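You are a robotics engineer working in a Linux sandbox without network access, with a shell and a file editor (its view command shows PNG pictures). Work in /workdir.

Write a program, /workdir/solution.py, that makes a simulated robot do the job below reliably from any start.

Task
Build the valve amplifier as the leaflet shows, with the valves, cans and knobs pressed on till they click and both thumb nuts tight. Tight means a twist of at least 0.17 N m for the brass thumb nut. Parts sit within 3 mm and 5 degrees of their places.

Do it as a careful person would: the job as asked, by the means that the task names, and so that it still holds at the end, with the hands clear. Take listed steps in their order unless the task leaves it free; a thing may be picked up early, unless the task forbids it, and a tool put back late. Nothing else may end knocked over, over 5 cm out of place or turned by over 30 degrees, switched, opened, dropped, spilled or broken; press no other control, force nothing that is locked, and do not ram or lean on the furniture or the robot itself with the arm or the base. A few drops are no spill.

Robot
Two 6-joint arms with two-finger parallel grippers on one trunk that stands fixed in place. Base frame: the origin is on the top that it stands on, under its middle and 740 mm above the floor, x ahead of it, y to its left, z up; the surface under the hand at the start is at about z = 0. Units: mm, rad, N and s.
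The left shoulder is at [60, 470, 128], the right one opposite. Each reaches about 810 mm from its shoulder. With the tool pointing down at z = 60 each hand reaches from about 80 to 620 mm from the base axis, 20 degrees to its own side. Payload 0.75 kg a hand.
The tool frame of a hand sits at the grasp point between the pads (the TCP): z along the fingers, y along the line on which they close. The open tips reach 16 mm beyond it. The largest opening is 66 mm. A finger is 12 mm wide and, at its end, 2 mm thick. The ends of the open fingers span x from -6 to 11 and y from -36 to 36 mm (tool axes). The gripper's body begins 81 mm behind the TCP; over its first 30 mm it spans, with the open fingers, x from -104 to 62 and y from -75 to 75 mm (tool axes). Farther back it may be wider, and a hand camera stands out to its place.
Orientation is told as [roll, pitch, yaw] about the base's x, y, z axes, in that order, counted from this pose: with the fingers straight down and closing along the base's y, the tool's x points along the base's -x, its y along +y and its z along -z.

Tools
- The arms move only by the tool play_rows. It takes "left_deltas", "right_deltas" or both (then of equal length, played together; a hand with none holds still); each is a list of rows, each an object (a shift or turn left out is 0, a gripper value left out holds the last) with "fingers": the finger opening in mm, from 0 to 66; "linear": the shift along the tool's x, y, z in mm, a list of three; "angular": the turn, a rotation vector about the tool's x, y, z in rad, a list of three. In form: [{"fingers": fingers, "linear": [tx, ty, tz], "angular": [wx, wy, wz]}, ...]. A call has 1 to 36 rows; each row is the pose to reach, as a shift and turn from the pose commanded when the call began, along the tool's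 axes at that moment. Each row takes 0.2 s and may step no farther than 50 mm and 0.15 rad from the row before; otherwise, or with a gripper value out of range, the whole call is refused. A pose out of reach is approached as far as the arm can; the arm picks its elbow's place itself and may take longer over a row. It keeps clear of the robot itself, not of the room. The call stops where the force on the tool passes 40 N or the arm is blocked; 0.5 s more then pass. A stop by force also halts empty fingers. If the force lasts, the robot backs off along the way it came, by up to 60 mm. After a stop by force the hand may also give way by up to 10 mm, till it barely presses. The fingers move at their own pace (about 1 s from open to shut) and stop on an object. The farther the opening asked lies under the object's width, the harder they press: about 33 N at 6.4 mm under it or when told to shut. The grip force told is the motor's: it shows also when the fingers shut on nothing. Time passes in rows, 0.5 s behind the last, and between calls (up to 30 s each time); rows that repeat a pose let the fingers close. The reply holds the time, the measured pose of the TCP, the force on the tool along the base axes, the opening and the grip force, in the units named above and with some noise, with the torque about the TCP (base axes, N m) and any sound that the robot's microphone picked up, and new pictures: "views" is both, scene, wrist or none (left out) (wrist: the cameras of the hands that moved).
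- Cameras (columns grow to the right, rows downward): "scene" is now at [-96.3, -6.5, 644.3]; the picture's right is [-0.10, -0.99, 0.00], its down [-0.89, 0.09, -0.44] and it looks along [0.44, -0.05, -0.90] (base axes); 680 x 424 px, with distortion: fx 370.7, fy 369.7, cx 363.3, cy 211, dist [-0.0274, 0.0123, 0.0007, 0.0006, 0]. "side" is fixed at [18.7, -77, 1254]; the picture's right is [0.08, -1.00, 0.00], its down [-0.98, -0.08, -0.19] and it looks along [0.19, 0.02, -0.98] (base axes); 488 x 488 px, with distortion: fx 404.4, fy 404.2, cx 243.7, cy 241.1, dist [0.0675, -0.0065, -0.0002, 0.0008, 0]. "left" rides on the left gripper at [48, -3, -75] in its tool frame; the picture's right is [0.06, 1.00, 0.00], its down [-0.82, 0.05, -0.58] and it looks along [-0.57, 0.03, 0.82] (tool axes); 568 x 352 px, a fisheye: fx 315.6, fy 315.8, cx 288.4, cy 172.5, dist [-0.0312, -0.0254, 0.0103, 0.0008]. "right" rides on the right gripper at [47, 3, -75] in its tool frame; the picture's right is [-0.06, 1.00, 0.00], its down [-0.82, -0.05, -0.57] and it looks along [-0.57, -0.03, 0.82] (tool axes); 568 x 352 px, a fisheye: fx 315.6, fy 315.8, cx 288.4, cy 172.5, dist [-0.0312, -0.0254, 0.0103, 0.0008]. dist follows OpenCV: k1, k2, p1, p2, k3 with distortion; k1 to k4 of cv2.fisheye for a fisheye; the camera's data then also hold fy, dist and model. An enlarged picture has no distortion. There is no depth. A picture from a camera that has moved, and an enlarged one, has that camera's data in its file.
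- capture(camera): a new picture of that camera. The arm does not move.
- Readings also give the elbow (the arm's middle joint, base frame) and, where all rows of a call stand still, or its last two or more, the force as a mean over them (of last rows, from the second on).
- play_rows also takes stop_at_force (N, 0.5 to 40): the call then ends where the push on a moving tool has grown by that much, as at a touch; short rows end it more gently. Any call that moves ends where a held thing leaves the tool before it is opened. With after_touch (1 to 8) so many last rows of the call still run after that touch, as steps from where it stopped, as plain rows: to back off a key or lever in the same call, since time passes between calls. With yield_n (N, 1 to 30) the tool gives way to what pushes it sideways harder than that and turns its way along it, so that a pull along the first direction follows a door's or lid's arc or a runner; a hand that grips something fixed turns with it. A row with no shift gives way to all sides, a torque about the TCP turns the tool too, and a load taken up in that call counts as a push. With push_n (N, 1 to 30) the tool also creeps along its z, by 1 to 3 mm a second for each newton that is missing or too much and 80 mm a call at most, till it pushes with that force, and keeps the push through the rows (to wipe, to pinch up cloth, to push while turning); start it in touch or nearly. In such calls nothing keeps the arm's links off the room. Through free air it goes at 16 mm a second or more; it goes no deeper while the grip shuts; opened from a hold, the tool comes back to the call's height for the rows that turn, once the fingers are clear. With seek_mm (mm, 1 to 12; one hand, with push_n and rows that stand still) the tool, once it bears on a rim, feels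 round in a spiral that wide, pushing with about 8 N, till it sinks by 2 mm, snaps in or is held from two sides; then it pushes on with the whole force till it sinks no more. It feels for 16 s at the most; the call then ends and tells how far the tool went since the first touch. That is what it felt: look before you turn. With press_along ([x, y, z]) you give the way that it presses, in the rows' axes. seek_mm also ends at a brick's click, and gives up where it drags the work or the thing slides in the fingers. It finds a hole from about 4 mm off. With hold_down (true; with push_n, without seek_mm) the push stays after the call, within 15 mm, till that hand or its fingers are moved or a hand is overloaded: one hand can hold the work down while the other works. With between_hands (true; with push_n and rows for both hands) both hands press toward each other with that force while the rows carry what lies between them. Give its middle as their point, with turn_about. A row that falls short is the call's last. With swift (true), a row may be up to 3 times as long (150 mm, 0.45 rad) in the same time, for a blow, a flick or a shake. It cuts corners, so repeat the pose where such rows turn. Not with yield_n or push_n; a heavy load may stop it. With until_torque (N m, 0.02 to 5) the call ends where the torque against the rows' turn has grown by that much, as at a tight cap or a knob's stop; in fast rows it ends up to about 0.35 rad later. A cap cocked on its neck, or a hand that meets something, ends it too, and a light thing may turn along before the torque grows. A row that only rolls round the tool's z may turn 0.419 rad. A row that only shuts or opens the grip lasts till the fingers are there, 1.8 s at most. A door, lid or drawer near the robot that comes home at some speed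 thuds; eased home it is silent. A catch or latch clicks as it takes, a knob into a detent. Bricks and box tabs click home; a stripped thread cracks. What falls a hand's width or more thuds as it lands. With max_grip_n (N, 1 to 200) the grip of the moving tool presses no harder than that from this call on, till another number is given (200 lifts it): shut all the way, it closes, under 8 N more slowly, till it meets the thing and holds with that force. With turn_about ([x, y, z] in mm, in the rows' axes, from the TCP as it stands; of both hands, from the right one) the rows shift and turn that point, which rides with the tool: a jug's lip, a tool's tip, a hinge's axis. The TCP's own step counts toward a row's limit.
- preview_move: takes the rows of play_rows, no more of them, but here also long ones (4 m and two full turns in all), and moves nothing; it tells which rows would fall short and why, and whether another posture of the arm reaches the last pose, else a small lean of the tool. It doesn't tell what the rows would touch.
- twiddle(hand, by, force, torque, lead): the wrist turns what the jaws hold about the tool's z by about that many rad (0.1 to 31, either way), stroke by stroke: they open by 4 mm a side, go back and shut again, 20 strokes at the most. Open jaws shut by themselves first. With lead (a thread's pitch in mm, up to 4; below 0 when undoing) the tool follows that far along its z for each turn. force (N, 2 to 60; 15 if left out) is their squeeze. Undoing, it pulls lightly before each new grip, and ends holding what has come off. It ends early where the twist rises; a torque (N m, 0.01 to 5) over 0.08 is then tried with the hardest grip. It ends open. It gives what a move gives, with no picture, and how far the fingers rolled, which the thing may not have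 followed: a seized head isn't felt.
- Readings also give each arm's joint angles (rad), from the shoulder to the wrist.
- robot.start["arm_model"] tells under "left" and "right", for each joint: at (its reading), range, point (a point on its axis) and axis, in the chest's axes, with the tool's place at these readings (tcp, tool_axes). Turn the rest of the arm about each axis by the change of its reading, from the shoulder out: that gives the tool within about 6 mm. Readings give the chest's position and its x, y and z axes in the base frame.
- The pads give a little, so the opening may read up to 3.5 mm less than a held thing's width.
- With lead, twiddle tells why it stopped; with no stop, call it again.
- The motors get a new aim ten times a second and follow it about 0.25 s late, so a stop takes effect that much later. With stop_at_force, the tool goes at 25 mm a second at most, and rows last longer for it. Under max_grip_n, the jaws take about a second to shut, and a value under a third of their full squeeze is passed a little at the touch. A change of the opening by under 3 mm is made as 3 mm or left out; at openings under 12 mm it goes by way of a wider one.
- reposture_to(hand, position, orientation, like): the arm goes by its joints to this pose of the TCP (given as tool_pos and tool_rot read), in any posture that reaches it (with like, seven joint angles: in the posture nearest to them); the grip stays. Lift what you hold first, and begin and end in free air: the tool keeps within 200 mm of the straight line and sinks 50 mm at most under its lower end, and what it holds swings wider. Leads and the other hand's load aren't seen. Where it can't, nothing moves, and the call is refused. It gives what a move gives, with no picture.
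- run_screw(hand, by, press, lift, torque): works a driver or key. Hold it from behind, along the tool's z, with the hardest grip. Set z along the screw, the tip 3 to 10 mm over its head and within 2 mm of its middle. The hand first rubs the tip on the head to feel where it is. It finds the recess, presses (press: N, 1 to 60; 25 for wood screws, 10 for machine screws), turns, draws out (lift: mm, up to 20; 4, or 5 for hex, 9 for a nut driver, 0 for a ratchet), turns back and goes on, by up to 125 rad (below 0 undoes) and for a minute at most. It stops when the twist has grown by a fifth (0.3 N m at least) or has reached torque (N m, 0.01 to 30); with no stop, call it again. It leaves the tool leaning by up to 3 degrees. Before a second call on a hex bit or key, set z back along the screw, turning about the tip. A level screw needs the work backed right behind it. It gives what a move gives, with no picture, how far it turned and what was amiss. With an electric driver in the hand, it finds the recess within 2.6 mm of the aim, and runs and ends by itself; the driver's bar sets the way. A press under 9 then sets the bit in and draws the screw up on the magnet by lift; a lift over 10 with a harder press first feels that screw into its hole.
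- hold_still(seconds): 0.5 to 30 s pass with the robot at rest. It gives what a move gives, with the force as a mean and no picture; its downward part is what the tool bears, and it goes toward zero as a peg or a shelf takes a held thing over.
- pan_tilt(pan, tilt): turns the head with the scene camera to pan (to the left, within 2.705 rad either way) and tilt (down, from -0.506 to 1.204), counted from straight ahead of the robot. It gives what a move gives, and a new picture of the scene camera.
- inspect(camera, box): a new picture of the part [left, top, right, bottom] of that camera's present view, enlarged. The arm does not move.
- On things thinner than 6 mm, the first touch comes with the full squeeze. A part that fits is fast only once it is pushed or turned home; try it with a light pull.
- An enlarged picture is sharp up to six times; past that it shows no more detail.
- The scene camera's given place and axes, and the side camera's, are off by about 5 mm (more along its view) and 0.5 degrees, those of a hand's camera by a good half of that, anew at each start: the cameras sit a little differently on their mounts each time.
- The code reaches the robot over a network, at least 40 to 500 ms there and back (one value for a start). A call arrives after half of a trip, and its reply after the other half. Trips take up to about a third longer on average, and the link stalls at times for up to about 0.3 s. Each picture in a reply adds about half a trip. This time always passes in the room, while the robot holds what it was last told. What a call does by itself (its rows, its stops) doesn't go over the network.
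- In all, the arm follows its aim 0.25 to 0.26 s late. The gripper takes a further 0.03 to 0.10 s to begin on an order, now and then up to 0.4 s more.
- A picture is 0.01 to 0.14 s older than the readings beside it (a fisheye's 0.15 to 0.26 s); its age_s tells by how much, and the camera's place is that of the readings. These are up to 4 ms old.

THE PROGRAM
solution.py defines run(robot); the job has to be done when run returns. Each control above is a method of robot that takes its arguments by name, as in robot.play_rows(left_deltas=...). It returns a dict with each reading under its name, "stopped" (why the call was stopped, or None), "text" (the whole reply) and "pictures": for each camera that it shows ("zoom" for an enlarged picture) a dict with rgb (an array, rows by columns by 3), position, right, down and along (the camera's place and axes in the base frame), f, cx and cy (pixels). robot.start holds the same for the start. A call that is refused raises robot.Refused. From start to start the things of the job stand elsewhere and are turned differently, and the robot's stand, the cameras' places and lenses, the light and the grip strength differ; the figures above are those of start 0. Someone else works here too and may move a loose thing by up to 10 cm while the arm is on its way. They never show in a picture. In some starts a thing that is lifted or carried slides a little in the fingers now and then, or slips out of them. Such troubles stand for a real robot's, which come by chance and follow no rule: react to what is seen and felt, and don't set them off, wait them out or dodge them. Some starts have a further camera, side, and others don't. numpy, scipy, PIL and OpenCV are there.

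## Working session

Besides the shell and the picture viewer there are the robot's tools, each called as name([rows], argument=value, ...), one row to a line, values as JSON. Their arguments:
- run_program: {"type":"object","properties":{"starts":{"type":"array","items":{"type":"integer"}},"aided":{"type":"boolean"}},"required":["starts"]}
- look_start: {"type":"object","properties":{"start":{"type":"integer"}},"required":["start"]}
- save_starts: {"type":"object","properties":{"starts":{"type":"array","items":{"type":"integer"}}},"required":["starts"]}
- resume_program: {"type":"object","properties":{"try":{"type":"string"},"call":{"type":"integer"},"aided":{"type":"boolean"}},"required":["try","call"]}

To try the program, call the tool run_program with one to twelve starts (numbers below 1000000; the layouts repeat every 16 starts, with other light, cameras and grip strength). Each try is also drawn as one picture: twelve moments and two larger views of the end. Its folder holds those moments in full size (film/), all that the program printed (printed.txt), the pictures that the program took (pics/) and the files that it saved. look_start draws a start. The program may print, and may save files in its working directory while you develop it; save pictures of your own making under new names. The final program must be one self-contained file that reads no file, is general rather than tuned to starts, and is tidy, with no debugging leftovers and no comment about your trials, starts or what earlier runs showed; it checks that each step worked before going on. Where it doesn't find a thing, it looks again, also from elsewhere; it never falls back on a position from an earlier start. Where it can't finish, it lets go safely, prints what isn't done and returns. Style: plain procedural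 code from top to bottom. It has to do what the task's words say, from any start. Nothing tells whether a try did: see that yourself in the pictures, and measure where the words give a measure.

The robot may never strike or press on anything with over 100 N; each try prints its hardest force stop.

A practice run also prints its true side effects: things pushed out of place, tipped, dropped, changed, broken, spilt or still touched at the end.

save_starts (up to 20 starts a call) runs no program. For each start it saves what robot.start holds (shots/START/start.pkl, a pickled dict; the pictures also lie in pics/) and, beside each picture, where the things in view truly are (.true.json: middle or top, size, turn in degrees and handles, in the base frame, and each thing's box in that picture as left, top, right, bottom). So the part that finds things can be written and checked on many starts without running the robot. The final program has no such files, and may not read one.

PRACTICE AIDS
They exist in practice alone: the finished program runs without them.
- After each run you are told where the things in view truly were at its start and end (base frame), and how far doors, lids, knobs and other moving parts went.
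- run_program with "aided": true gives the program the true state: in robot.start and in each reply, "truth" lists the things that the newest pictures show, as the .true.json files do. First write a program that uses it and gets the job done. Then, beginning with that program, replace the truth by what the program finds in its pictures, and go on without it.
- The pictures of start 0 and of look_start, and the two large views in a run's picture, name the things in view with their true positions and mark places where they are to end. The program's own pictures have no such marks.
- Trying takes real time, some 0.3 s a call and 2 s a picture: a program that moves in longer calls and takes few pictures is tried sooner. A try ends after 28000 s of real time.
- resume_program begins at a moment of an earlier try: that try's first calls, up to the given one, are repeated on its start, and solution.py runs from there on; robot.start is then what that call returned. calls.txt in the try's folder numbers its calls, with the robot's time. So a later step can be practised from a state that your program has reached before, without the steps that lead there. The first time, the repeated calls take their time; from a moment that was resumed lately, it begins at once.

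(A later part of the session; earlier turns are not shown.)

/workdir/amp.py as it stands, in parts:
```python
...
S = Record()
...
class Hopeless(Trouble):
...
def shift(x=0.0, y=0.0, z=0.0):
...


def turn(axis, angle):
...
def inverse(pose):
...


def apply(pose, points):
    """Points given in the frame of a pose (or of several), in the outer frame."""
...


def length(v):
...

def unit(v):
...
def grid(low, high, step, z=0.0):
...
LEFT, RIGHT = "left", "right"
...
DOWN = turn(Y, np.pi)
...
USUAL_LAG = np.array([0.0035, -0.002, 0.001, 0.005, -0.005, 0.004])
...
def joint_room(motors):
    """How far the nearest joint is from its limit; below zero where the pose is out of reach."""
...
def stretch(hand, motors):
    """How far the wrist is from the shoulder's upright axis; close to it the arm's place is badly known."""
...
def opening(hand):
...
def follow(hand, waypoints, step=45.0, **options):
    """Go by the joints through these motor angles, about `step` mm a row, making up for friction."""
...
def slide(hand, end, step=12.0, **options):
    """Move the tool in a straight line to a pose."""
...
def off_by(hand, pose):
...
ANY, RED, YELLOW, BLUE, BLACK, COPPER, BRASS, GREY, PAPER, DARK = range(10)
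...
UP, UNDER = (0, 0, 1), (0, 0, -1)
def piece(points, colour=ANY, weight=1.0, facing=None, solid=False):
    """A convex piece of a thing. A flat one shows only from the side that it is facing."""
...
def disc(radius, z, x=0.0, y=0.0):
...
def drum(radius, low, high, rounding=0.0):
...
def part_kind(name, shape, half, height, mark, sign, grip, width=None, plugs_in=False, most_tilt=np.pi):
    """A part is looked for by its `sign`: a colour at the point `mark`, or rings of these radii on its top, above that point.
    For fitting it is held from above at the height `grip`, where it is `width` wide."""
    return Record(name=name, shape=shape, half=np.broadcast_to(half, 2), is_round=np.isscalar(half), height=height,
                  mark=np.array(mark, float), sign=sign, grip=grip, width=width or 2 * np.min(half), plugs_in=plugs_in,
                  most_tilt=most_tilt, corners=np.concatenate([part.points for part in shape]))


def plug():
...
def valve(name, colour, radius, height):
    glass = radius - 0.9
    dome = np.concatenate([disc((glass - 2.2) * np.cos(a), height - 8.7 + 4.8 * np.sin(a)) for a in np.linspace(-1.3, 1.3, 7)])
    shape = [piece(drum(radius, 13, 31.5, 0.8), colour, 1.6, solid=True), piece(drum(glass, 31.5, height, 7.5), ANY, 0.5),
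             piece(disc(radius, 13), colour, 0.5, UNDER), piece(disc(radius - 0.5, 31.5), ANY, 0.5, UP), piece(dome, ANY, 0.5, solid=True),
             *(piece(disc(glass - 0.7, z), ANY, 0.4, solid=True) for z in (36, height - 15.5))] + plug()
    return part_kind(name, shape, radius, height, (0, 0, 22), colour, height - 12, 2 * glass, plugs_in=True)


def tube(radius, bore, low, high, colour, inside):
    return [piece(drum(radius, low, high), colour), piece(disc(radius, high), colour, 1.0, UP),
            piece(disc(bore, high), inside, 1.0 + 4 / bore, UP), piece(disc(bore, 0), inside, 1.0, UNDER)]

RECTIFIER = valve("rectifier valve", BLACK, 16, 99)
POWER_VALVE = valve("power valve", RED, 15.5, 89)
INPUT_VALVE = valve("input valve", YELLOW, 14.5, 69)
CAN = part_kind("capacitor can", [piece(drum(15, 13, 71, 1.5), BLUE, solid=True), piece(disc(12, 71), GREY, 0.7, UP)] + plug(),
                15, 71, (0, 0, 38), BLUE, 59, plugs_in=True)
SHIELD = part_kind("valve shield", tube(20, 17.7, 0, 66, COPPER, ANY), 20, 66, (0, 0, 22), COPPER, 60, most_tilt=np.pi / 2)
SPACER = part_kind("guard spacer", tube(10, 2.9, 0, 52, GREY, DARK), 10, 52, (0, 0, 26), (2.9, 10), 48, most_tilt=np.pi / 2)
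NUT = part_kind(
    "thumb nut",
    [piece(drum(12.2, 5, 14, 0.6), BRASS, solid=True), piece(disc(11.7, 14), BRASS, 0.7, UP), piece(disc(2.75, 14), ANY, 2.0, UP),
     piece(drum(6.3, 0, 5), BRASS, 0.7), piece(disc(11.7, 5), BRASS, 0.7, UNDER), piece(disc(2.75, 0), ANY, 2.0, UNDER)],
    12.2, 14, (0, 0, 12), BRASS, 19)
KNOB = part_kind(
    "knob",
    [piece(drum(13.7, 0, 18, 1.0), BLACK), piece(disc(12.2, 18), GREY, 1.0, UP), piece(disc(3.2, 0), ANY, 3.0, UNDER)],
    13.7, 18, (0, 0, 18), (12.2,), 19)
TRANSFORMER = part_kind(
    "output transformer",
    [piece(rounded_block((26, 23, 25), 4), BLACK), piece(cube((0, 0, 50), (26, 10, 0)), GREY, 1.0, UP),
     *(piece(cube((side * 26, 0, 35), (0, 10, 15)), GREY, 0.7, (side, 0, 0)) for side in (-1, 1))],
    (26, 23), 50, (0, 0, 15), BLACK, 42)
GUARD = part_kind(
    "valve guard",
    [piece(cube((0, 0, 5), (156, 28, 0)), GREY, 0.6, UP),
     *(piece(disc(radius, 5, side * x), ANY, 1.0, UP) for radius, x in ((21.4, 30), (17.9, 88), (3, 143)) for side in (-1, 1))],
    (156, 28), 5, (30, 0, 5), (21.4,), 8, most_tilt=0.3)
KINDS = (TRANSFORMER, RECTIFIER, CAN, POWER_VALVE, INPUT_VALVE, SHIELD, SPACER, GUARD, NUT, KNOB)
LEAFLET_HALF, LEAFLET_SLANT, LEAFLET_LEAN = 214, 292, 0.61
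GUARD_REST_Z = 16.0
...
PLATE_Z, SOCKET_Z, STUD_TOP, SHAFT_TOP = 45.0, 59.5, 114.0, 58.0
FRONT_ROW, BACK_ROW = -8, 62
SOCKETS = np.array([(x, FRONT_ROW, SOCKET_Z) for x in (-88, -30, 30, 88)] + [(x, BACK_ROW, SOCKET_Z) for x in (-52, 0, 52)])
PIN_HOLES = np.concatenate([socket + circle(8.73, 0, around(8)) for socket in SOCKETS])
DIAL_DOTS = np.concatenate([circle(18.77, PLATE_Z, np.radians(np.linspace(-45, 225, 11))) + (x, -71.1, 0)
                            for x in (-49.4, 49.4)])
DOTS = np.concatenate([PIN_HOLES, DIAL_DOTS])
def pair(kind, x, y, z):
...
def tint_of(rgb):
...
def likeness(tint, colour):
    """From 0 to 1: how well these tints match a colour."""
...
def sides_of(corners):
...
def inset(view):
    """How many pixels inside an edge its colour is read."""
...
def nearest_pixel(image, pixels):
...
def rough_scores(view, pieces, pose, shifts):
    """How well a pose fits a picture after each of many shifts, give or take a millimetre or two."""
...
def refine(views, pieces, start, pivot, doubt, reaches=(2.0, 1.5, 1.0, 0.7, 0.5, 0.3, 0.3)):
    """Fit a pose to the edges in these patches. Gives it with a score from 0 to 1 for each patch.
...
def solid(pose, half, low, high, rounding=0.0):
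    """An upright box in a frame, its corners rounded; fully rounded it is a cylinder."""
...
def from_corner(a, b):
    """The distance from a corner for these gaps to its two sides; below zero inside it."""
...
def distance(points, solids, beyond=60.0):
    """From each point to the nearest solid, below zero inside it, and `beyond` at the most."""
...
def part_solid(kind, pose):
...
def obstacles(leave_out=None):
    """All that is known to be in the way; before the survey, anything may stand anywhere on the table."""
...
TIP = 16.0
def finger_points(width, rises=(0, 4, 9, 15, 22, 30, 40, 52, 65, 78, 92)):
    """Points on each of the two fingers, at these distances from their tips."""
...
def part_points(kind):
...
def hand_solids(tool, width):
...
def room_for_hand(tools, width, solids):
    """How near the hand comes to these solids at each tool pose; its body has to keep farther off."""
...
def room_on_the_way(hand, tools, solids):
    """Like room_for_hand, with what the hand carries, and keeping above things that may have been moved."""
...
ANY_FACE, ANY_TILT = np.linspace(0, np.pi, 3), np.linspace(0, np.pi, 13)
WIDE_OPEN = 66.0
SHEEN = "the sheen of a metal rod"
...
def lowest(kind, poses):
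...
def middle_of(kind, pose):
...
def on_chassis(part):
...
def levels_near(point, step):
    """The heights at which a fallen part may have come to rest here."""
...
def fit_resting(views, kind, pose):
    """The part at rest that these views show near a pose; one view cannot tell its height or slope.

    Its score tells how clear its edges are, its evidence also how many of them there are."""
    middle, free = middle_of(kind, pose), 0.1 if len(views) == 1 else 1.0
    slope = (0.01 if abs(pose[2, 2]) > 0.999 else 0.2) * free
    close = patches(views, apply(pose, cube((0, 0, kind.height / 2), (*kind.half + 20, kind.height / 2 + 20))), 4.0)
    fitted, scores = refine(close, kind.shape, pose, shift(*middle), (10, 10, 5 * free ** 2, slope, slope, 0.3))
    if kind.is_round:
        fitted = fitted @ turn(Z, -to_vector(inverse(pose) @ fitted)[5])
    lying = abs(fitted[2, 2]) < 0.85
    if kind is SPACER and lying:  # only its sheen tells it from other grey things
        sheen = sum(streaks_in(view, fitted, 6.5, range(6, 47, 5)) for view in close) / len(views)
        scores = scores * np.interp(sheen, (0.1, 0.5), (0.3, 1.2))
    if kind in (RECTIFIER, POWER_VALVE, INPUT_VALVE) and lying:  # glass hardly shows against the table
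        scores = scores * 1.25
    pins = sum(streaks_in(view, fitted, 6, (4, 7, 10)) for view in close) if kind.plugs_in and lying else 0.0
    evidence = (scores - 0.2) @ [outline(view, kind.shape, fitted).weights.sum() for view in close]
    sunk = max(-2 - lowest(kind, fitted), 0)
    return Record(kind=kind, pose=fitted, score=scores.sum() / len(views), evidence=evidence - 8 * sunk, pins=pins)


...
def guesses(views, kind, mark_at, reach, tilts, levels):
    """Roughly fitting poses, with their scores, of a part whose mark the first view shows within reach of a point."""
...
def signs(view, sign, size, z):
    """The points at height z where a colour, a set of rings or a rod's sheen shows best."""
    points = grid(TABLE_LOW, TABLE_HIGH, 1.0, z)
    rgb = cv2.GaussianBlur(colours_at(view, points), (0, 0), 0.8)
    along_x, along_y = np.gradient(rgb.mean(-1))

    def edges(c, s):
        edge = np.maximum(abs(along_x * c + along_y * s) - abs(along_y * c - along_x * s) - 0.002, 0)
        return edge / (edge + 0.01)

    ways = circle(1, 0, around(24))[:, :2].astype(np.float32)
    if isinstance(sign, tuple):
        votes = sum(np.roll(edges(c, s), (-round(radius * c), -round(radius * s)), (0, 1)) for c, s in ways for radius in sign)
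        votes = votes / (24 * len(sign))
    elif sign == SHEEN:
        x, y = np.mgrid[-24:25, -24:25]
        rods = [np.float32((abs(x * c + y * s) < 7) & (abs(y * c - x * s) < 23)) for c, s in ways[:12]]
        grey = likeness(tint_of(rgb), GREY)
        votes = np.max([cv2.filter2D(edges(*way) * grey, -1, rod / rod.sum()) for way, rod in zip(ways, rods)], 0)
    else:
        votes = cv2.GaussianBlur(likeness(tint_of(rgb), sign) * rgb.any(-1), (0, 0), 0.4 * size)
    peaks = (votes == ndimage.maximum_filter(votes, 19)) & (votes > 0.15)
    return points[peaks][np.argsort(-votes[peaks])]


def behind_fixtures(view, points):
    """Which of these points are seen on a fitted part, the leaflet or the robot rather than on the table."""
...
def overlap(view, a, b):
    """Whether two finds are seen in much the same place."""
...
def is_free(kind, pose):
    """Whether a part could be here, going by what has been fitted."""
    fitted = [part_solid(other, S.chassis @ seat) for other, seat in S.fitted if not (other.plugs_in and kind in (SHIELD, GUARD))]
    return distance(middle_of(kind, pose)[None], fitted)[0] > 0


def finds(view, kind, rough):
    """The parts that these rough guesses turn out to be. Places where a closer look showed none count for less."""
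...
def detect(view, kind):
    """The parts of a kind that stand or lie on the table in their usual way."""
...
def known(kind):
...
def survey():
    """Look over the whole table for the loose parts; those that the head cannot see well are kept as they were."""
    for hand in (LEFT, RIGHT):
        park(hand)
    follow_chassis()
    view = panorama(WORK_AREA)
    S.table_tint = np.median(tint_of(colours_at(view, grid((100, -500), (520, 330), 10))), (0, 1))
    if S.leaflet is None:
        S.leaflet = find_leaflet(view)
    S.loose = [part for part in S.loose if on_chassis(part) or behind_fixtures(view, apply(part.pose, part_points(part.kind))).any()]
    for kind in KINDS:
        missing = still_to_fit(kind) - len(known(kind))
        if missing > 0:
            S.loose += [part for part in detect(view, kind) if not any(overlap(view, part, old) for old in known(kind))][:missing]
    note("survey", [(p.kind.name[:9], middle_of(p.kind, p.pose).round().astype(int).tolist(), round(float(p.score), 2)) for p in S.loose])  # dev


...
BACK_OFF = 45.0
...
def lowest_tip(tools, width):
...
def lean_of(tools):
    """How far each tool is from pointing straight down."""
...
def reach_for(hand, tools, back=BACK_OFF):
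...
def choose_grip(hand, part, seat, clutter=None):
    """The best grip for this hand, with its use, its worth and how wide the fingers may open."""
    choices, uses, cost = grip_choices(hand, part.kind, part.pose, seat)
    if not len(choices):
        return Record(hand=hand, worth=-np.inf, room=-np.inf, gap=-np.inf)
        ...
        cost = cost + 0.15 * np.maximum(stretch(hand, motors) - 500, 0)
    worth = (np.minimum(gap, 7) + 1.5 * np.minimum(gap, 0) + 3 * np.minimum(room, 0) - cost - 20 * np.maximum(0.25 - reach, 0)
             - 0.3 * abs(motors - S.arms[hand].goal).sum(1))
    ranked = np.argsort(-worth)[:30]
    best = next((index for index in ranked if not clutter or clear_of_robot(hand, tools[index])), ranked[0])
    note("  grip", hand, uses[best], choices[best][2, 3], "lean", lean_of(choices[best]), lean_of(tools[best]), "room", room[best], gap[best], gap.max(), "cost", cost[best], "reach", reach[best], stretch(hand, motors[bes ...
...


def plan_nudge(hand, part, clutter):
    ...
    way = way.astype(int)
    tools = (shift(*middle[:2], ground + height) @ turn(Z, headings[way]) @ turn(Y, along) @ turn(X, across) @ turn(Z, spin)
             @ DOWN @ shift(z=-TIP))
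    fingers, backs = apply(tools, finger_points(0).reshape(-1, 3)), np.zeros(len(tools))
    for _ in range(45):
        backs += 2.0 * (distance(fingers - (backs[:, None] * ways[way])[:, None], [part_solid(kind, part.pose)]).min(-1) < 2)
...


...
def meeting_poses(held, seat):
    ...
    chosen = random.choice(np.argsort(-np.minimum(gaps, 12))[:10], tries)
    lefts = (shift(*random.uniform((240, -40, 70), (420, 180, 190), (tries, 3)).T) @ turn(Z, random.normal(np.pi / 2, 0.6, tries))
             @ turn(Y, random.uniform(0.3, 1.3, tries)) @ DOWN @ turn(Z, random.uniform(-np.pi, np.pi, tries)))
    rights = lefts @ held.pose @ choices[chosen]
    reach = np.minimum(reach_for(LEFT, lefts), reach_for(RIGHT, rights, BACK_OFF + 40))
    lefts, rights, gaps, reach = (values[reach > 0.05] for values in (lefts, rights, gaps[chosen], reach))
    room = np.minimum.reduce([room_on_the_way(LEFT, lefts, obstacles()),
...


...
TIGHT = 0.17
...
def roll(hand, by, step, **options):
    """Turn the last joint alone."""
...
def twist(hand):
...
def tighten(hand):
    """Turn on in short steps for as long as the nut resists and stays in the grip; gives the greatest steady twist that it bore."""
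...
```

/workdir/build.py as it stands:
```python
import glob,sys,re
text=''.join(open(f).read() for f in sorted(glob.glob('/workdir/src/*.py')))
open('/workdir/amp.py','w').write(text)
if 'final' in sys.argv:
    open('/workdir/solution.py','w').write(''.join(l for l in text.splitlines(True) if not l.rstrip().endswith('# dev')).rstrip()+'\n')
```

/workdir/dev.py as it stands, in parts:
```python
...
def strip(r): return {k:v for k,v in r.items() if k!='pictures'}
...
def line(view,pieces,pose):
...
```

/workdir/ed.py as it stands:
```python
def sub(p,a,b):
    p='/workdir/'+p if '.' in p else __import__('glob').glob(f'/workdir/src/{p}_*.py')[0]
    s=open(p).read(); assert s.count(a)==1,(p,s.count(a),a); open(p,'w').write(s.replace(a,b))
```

```bash
cd /workdir && python3 build.py && cp amp.py amp_before.py && python3 - <<'E'
import glob
def rep(p,edits):
    f=glob.glob(f'src/{p}_*.py')[0]; L=open(f).read().split('\n')
    for (a,b),t in sorted(((k if isinstance(k,tuple) else (k,k),v) for k,v in edits.items()),reverse=True):
        assert any(len(l)>120 for l in L[a-1:b]),(p,a)
        L[a-1:b]=t.strip('\n').split('\n')
    open(f,'w').write('\n'.join(L))
rep('30',{88:'''
    heard = [line for line in reply["text"].splitlines() if line.startswith("heard")]
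    S.clicks += any("snap" in line or "click" in line for line in heard)
''',198:'''
        arrived = follow(hand, goal - np.outer((1, 1, 0.5, 0.15, 0, 0), run_up))
        if not arrived or length(S.now[hand + "_contact_force"]) > 22:
'''})
rep('44',{(25,26):'''
    top = [disc(radius - rounding * (1 - np.cos(a)), high - rounding * (1 - np.sin(a))) for a in bends]
    return np.concatenate([disc(radius, low)] + top)
''',(35,36):'''
    """A part is looked for by its `sign`: a colour at the point `mark`, or rings of these radii on its top,
    above that point. For fitting it is held from above at the height `grip`, where it is `width` wide."""
''',(48,51):'''
    dome = np.concatenate([disc((glass - 2.2) * np.cos(a), height - 8.7 + 4.8 * np.sin(a))
                           for a in np.linspace(-1.3, 1.3, 7)])
    shape = [piece(drum(radius, 13, 31.5, 0.8), colour, 1.6, solid=True),
             piece(drum(glass, 31.5, height, 7.5), ANY, 0.5),
             piece(disc(radius, 13), colour, 0.5, UNDER),
             piece(disc(radius - 0.5, 31.5), ANY, 0.5, UP),
             piece(dome, ANY, 0.5, solid=True),
             *(piece(disc(glass - 0.7, z), ANY, 0.4, solid=True) for z in (36, height - 15.5))] + plug()
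''',(63,66):'''
CAN = part_kind(
    "capacitor can",
    [piece(drum(15, 13, 71, 1.5), BLUE, solid=True), piece(disc(12, 71), GREY, 0.7, UP)] + plug(),
    15, 71, (0, 0, 38), BLUE, 59, plugs_in=True)
SHIELD = part_kind(
    "valve shield",
    tube(20, 17.7, 0, 66, COPPER, ANY),
    20, 66, (0, 0, 22), COPPER, 60, most_tilt=np.pi / 2)
SPACER = part_kind(
    "guard spacer",
    tube(10, 2.9, 0, 52, GREY, DARK),
    10, 52, (0, 0, 26), (2.9, 10), 48, most_tilt=np.pi / 2)
''',(69,70):'''
    [piece(drum(12.2, 5, 14, 0.6), BRASS, solid=True), piece(disc(11.7, 14), BRASS, 0.7, UP),
     piece(disc(2.75, 14), ANY, 2.0, UP), piece(drum(6.3, 0, 5), BRASS, 0.7),
     piece(disc(11.7, 5), BRASS, 0.7, UNDER), piece(disc(2.75, 0), ANY, 2.0, UNDER)],
''',84:'''
     *(piece(disc(radius, 5, side * x), ANY, 1.0, UP)
       for radius, x in ((21.4, 30), (17.9, 88), (3, 143)) for side in (-1, 1))],
''',94:'''
SOCKETS = np.array([(x, FRONT_ROW, SOCKET_Z) for x in (-88, -30, 30, 88)]
                   + [(x, BACK_ROW, SOCKET_Z) for x in (-52, 0, 52)])
''',(106,109):'''
STEPS = [*pair(TRANSFORMER, 119, 61, PLATE_Z),
         (RECTIFIER, shift(0, BACK_ROW, 46.5)), *pair(CAN, 52, BACK_ROW, 46.5),
         *pair(POWER_VALVE, 88, FRONT_ROW, 46.5), *pair(INPUT_VALVE, 30, FRONT_ROW, 46.5),
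         *pair(SHIELD, 30, FRONT_ROW, PLATE_Z),
         *pair(SPACER, 143, FRONT_ROW, PLATE_Z),
         (GUARD, shift(0, FRONT_ROW, 97)),
         *pair(NUT, 143, FRONT_ROW, 102),
         *pair(KNOB, 50, -72, 47.5)]
'''})
rep('46',{(29,30):'''
    part = Record(camera=view.camera, pose=view.pose, f=view.f * shrink, scale=scale * shrink,
                  centre=(view.centre - low + 0.5) * shrink - 0.5, edges=edges / (edges + 0.012), tint=tint_of(smooth))
''',(80,81):'''
        points, inward = corners[side] + share * sides_of(corners)[side], unit(sides[side])[:, ::-1] * (-1, 1)
        rows.append(np.column_stack([points, inward, np.full((count, 3), (part.colour, part.weight, far))]))
''',85:'''
    own_covers = [(far, pixels) for part, far, _, pixels in shown if part.solid]
    for far, cover in [(-1, cover) for cover in view.covers] + own_covers:
''',99:'''
    rounded = (pixels + 0.5).astype(int)
    return np.clip(rounded[..., 1], 0, height - 1), np.clip(rounded[..., 0], 0, width - 1)
''',112:'''
    inside = pixels + np.float32((inset(view) + 1) * line.inward)
    colour = view.likeness[(line.colours, *nearest_pixel(view.tint, inside))]
'''})
rep('48',{22:'''
        sideways = from_corner(x + thing.rounding, y + thing.rounding) - thing.rounding
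        nearest[near] = np.minimum(nearest[near], from_corner(sideways, z))
''',(71,72):'''
BODY = np.concatenate([middle + half * (2 * np.array(list(np.ndindex(3, 1 + steps, 2))) / (2, steps, 1) - 1)
                       for middle, half in HAND_BOXES for steps in [half[1] // 11]])
''',(79,80):'''
    sections = [(min(6 + 0.3 * rise, 27), min(2 + 0.37 * rise, 26), TIP - rise) for rise in rises]
    return np.array([[(across * half, side * (width / 2 + out * thick), z)
                      for half, thick, z in sections for across in (-1, 0, 1) for out in (0, 1)] for side in (-1, 1)])
''',84:'''
    if kind.is_round:
        rim = disc(kind.half[0], 0)[::4]
    else:
        rim = grid(-kind.half, kind.half, kind.half / (kind.half // 20 + 1)).reshape(-1, 3)
''',(98,99):'''
    sections = [(6 + 0.3 * rise, 2 + 0.37 * rise, TIP - rise) for rise in (16, 32, 48, 64, 80)]
    fingers = [solid(tool @ shift(y=side * (width / 2 + thick / 2)), (half, thick / 2), z, z + 16)
               for side in (-1, 1) for half, thick, z in sections]
''',125:'''
    room_below = np.minimum(distance(points, solids), points[..., 2] - 42).min(-1)
    return np.minimum(room_for_hand(tools, opening(hand), solids), room_below)
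''',155:'''
    if abs(S.arms[hand].lag - USUAL_LAG).max() > 0.02:  # too much for friction: the robot may have changed a command
'''})
rep('50',{106:'''
    easy = (joint_room(postures) > 0.08) & (abs(postures[:, 3]) < 1.4) & (stretch(hand, postures) > 180)
    postures = postures[safe & easy][:150]
'''})
rep('55',{30:'''
    """Poses of a part at these angles from upright, each resting at height zero with its mark over the origin."""
''',92:'''
    turns = [other for other in turns if other[1, :3].sum() > 0 and kind.most_tilt == np.pi]
    return [pose @ middle @ other @ inverse(middle) for other in turns]
''',106:'''
        centre = centres.mean(0)
        scores = sum(rough_scores(view, kind.shape, shift(*centre) @ rest, shifts - centre) for view in wide)
''',123:'''
        votes = sum(np.roll(edges(c, s), (-round(radius * c), -round(radius * s)), (0, 1))
                    for c, s in ways for radius in sign)
''',163:'''
    fitted = [part_solid(other, S.chassis @ seat) for other, seat in S.fitted
              if not (other.plugs_in and kind in (SHIELD, GUARD))]
''',172:'''
        middle = middle_of(kind, part.pose)
        part.score -= 0.08 * sum(length((middle - place)[:2]) < 25 for name, place in S.mistaken if name == kind.name)
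''',194:'''
    sign = SHEEN if kind is SPACER else kind.shape[0].colour
    marks = [] if kind is GUARD else list(signs(view, sign, kind.half.min(), spot[2] + 15)[:10])
''',197:'''
    rough = [guess for at in marks for guess in guesses([view], kind, at, 20, ANY_TILT, levels_near(at, 28))[:4]]
    return finds(view, kind, rough)
''',235:'''
    S.loose = [part for part in S.loose
               if on_chassis(part) or behind_fixtures(view, apply(part.pose, part_points(part.kind))).any()]
''',239:'''
            new = [part for part in detect(view, kind) if not any(overlap(view, part, old) for old in known(kind))]
            S.loose += new[:missing]
''',244:'''
    """Motor angles from which the hand's camera sees a point at about this slant, best from across a direction."""
''',282:'''
    as_thought = (14, ANY_FACE, [max(lowest(kind, part.pose), 0)], 4)
    any_way = (20, ANY_TILT, levels_near(middle, 11), 12)
    for reach, tilts, levels, count in (as_thought, any_way):
''',314:'''
    """Look for one more part with the hands' cameras: first round where it was lost, then all over the table."""
'''})
rep('60',{24:'''
    cells = ndimage.distance_transform_edt(~taken) - ndimage.distance_transform_edt(taken)
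    return Record(corner=corner, gaps=2 * cells - 3)
''',90:'''
    cost = 20 * lean_of(choices) + 80 * askew + 2 * shallow + 40 * np.maximum(0.3 - reach, 0)
    return choices, np.where(fits, cost, np.inf)
''',107:'''
    rests, poses = (shift(z=-lowest(kind, pose)) @ pose
                    for pose in (turn(Y, np.pi / 2 * faces[:, None]) @ spun, turn(Y, tilts) @ spun))
''',(170,171):'''
    worth = (np.minimum(gap, 7) + 1.5 * np.minimum(gap, 0) + 3 * np.minimum(room, 0) - cost
             - 20 * np.maximum(0.25 - reach, 0) - 0.3 * abs(motors - S.arms[hand].goal).sum(1))
''',180:'''
    """Where the shut fingertips can start, and which shift of them gives a part most room; None where none helps."""
''',(192,193):'''
    tools = (shift(*middle[:2], ground + height) @ turn(Z, headings[way]) @ turn(Y, along) @ turn(X, across)
             @ turn(Z, spin) @ DOWN @ shift(z=-TIP))
''',196:'''
        drawn_back = fingers - (backs[:, None] * ways[way])[:, None]
        backs += 2.0 * (distance(drawn_back, [part_solid(kind, part.pose)]).min(-1) < 2)
''',(318,319):'''
    lefts = (shift(*random.uniform((240, -40, 70), (420, 180, 190), (tries, 3)).T)
             @ turn(Z, random.normal(np.pi / 2, 0.6, tries)) @ turn(Y, random.uniform(0.3, 1.3, tries))
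             @ DOWN @ turn(Z, random.uniform(-np.pi, np.pi, tries)))
''',(323,324):'''
    way_in = [room_for_hand(rights @ shift(z=-back), WIDE_OPEN, obstacles()) for back in (0, BACK_OFF + 40)]
    room = np.minimum.reduce([room_on_the_way(LEFT, lefts, obstacles()), *way_in])
''',326:'''
    worth = (np.minimum(room, 30) + 3 * np.minimum(gaps, 12) + 30 * np.minimum(reach, 0.3)
             - 0.12 * lefts[:, 2, 3] - 3 * twist)
''',351:'''
    doubt, reaches = (2, 2, 1, 0.01, 0.01, 0.005), (3, 2, 1.5, 1, 0.7, 0.5, 0.3)
    pose, _ = refine(close, held.kind.shape, pose, pose @ grip, doubt, reaches)
''',413:'''
    sink = min(lowest(kind, tool @ held.pose) + 1.5, lowest_tip(tool, opening(hand)))
    slide(hand, shift(z=-sink) @ tool, stop_at_force=8)
'''})
rep('70',{63:'''
    """Press down, harder each time. Each joint's aim moves by its share of the load, so the tool does not stray."""
''',104:'''
    """Turn on in short steps while the nut resists and stays in the grip; gives the greatest steady twist."""
''',139:'''
            # A twist counts only with the hand in its place: lower down, the fingertips rub on the guard.
            S.tight = tighten(hand) > TIGHT + 0.02 and off_by(hand, tool) < 3.5
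''',152:'''
    # A tall part swings in the fingers when it is dragged, so it is aimed anew before it is made to feel its way.
    for feel in (False, False, True) if kind.plugs_in else (True, True):
''',174:'''
    worth = (np.minimum(room_for_hand(tools, 18, obstacles(part)), 15) + 60 * np.minimum(reach_for(hand, tools), 0.3)
             - 20 * lean_of(tools))
'''})
E
python3 build.py; for f in src/*.py; do awk -v f=$f '!/# dev$/ && length($0)>120 {print f":"NR": "$0}' $f; done; diff amp_before.py amp.py | grep '^<' | awk 'length($0)<=122' | cut -c1-130; tail -14 src/44_shapes.py; python3 - <<'E'
import numpy as np,amp,amp_before as b
print(len(amp.STEPS),all(k.name==k2.name and (s==s2).all() for (k,s),(k2,s2) in zip(amp.STEPS,b.STEPS)),(amp.BODY==b.BODY).all(),(amp.finger_points(20)==b.finger_points(20)).all())
print(all((k.corners==k2.corners).all() and [(p.colour,p.weight,p.facing,p.solid) for p in k.shape]==[(p.colour,p.weight,p.facing,p.solid) for p in k2.shape] and (amp.part_points(k)==b.part_points(k2)).all() and all(np.all(getattr(k,a)==getattr(k2,a)) for a in ('half','height','mark','sign','grip','width','plugs_in','most_tilt')) for k,k2 in zip(amp.KINDS,b.KINDS)))
P=np.random.default_rng(0).normal(0,60,(500,3)); print((amp.distance(P,amp.hand_solids(np.eye(4),30))==b.distance(P,b.hand_solids(np.eye(4),30))).all())
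E
```

```text
<                                                  for a in bends])
<     For fitting it is held from above at the height `grip`, where it is `width` wide."""
<                 15, 71, (0, 0, 38), BLUE, 59, plugs_in=True)
< STEPS = (pair(TRANSFORMER, 119, 61, PLATE_Z) + [(RECTIFIER, shift(0, BACK_ROW, 46.5))] + pair(CAN, 52, BACK_ROW, 46.5)
<          + pair(SPACER, 143, FRONT_ROW, PLATE_Z) + [(GUARD, shift(0, FRONT_ROW, 97))] + pair(NUT, 143, FRONT_ROW, 102)
<          + pair(KNOB, 50, -72, 47.5))
<                   scale=scale * shrink, edges=edges / (edges + 0.012), tint=tint_of(smooth))
<                                      np.full((count, 3), (part.colour, part.weight, far))]))
<                        for middle, half in HAND_BOXES])
<                       for rise in rises for across in (-1, 0, 1) for out in (0, 1)] for side in (-1, 1)])
<     fingers = [solid(tool @ shift(y=side * (width / 2 + thick / 2)), (half, thick / 2), TIP - rise, TIP - rise + 16)
<              - 0.3 * abs(motors - S.arms[hand].goal).sum(1))
<              @ DOWN @ shift(z=-TIP))
<              @ turn(Y, random.uniform(0.3, 1.3, tries)) @ DOWN @ turn(Z, random.uniform(-np.pi, np.pi, tries)))
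<     room = np.minimum.reduce([room_on_the_way(LEFT, lefts, obstacles()),
    return [(kind, shift(side * x, y, z)) for side in (-1, 1)]


# The leaflet's steps in their order: each part's kind and its seat on the chassis.
STEPS = [*pair(TRANSFORMER, 119, 61, PLATE_Z),
         (RECTIFIER, shift(0, BACK_ROW, 46.5)), *pair(CAN, 52, BACK_ROW, 46.5),
         *pair(POWER_VALVE, 88, FRONT_ROW, 46.5), *pair(INPUT_VALVE, 30, FRONT_ROW, 46.5),
         *pair(SHIELD, 30, FRONT_ROW, PLATE_Z),
         *pair(SPACER, 143, FRONT_ROW, PLATE_Z),
         (GUARD, shift(0, FRONT_ROW, 97)),
         *pair(NUT, 143, FRONT_ROW, 102),
         *pair(KNOB, 50, -72, 47.5)]


18 True True True
True
True
```

```bash
cd /workdir && rm -rf runs/01[0-9]_start*/pics runs/02[0-9]_start*/pics runs/03[0-6]_start*/pics; PRE="k=int(os.getcwd().split('start')[1])%3;;amp.HEAD_POSES=amp.HEAD_POSES[k:]+amp.HEAD_POSES[:k]" python3 mkres.py fresh && cat solution.py
```

```text
Traceback (most recent call last):
  File "/workdir/mkres.py", line 38, in <module>
    open('/workdir/solution.py','w').write(head%('PROF' in os.environ)+body+tail)
                                           ~~~~^^~~~~~~~~~~~~~~~~~~~~~
TypeError: not enough arguments for format string
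```

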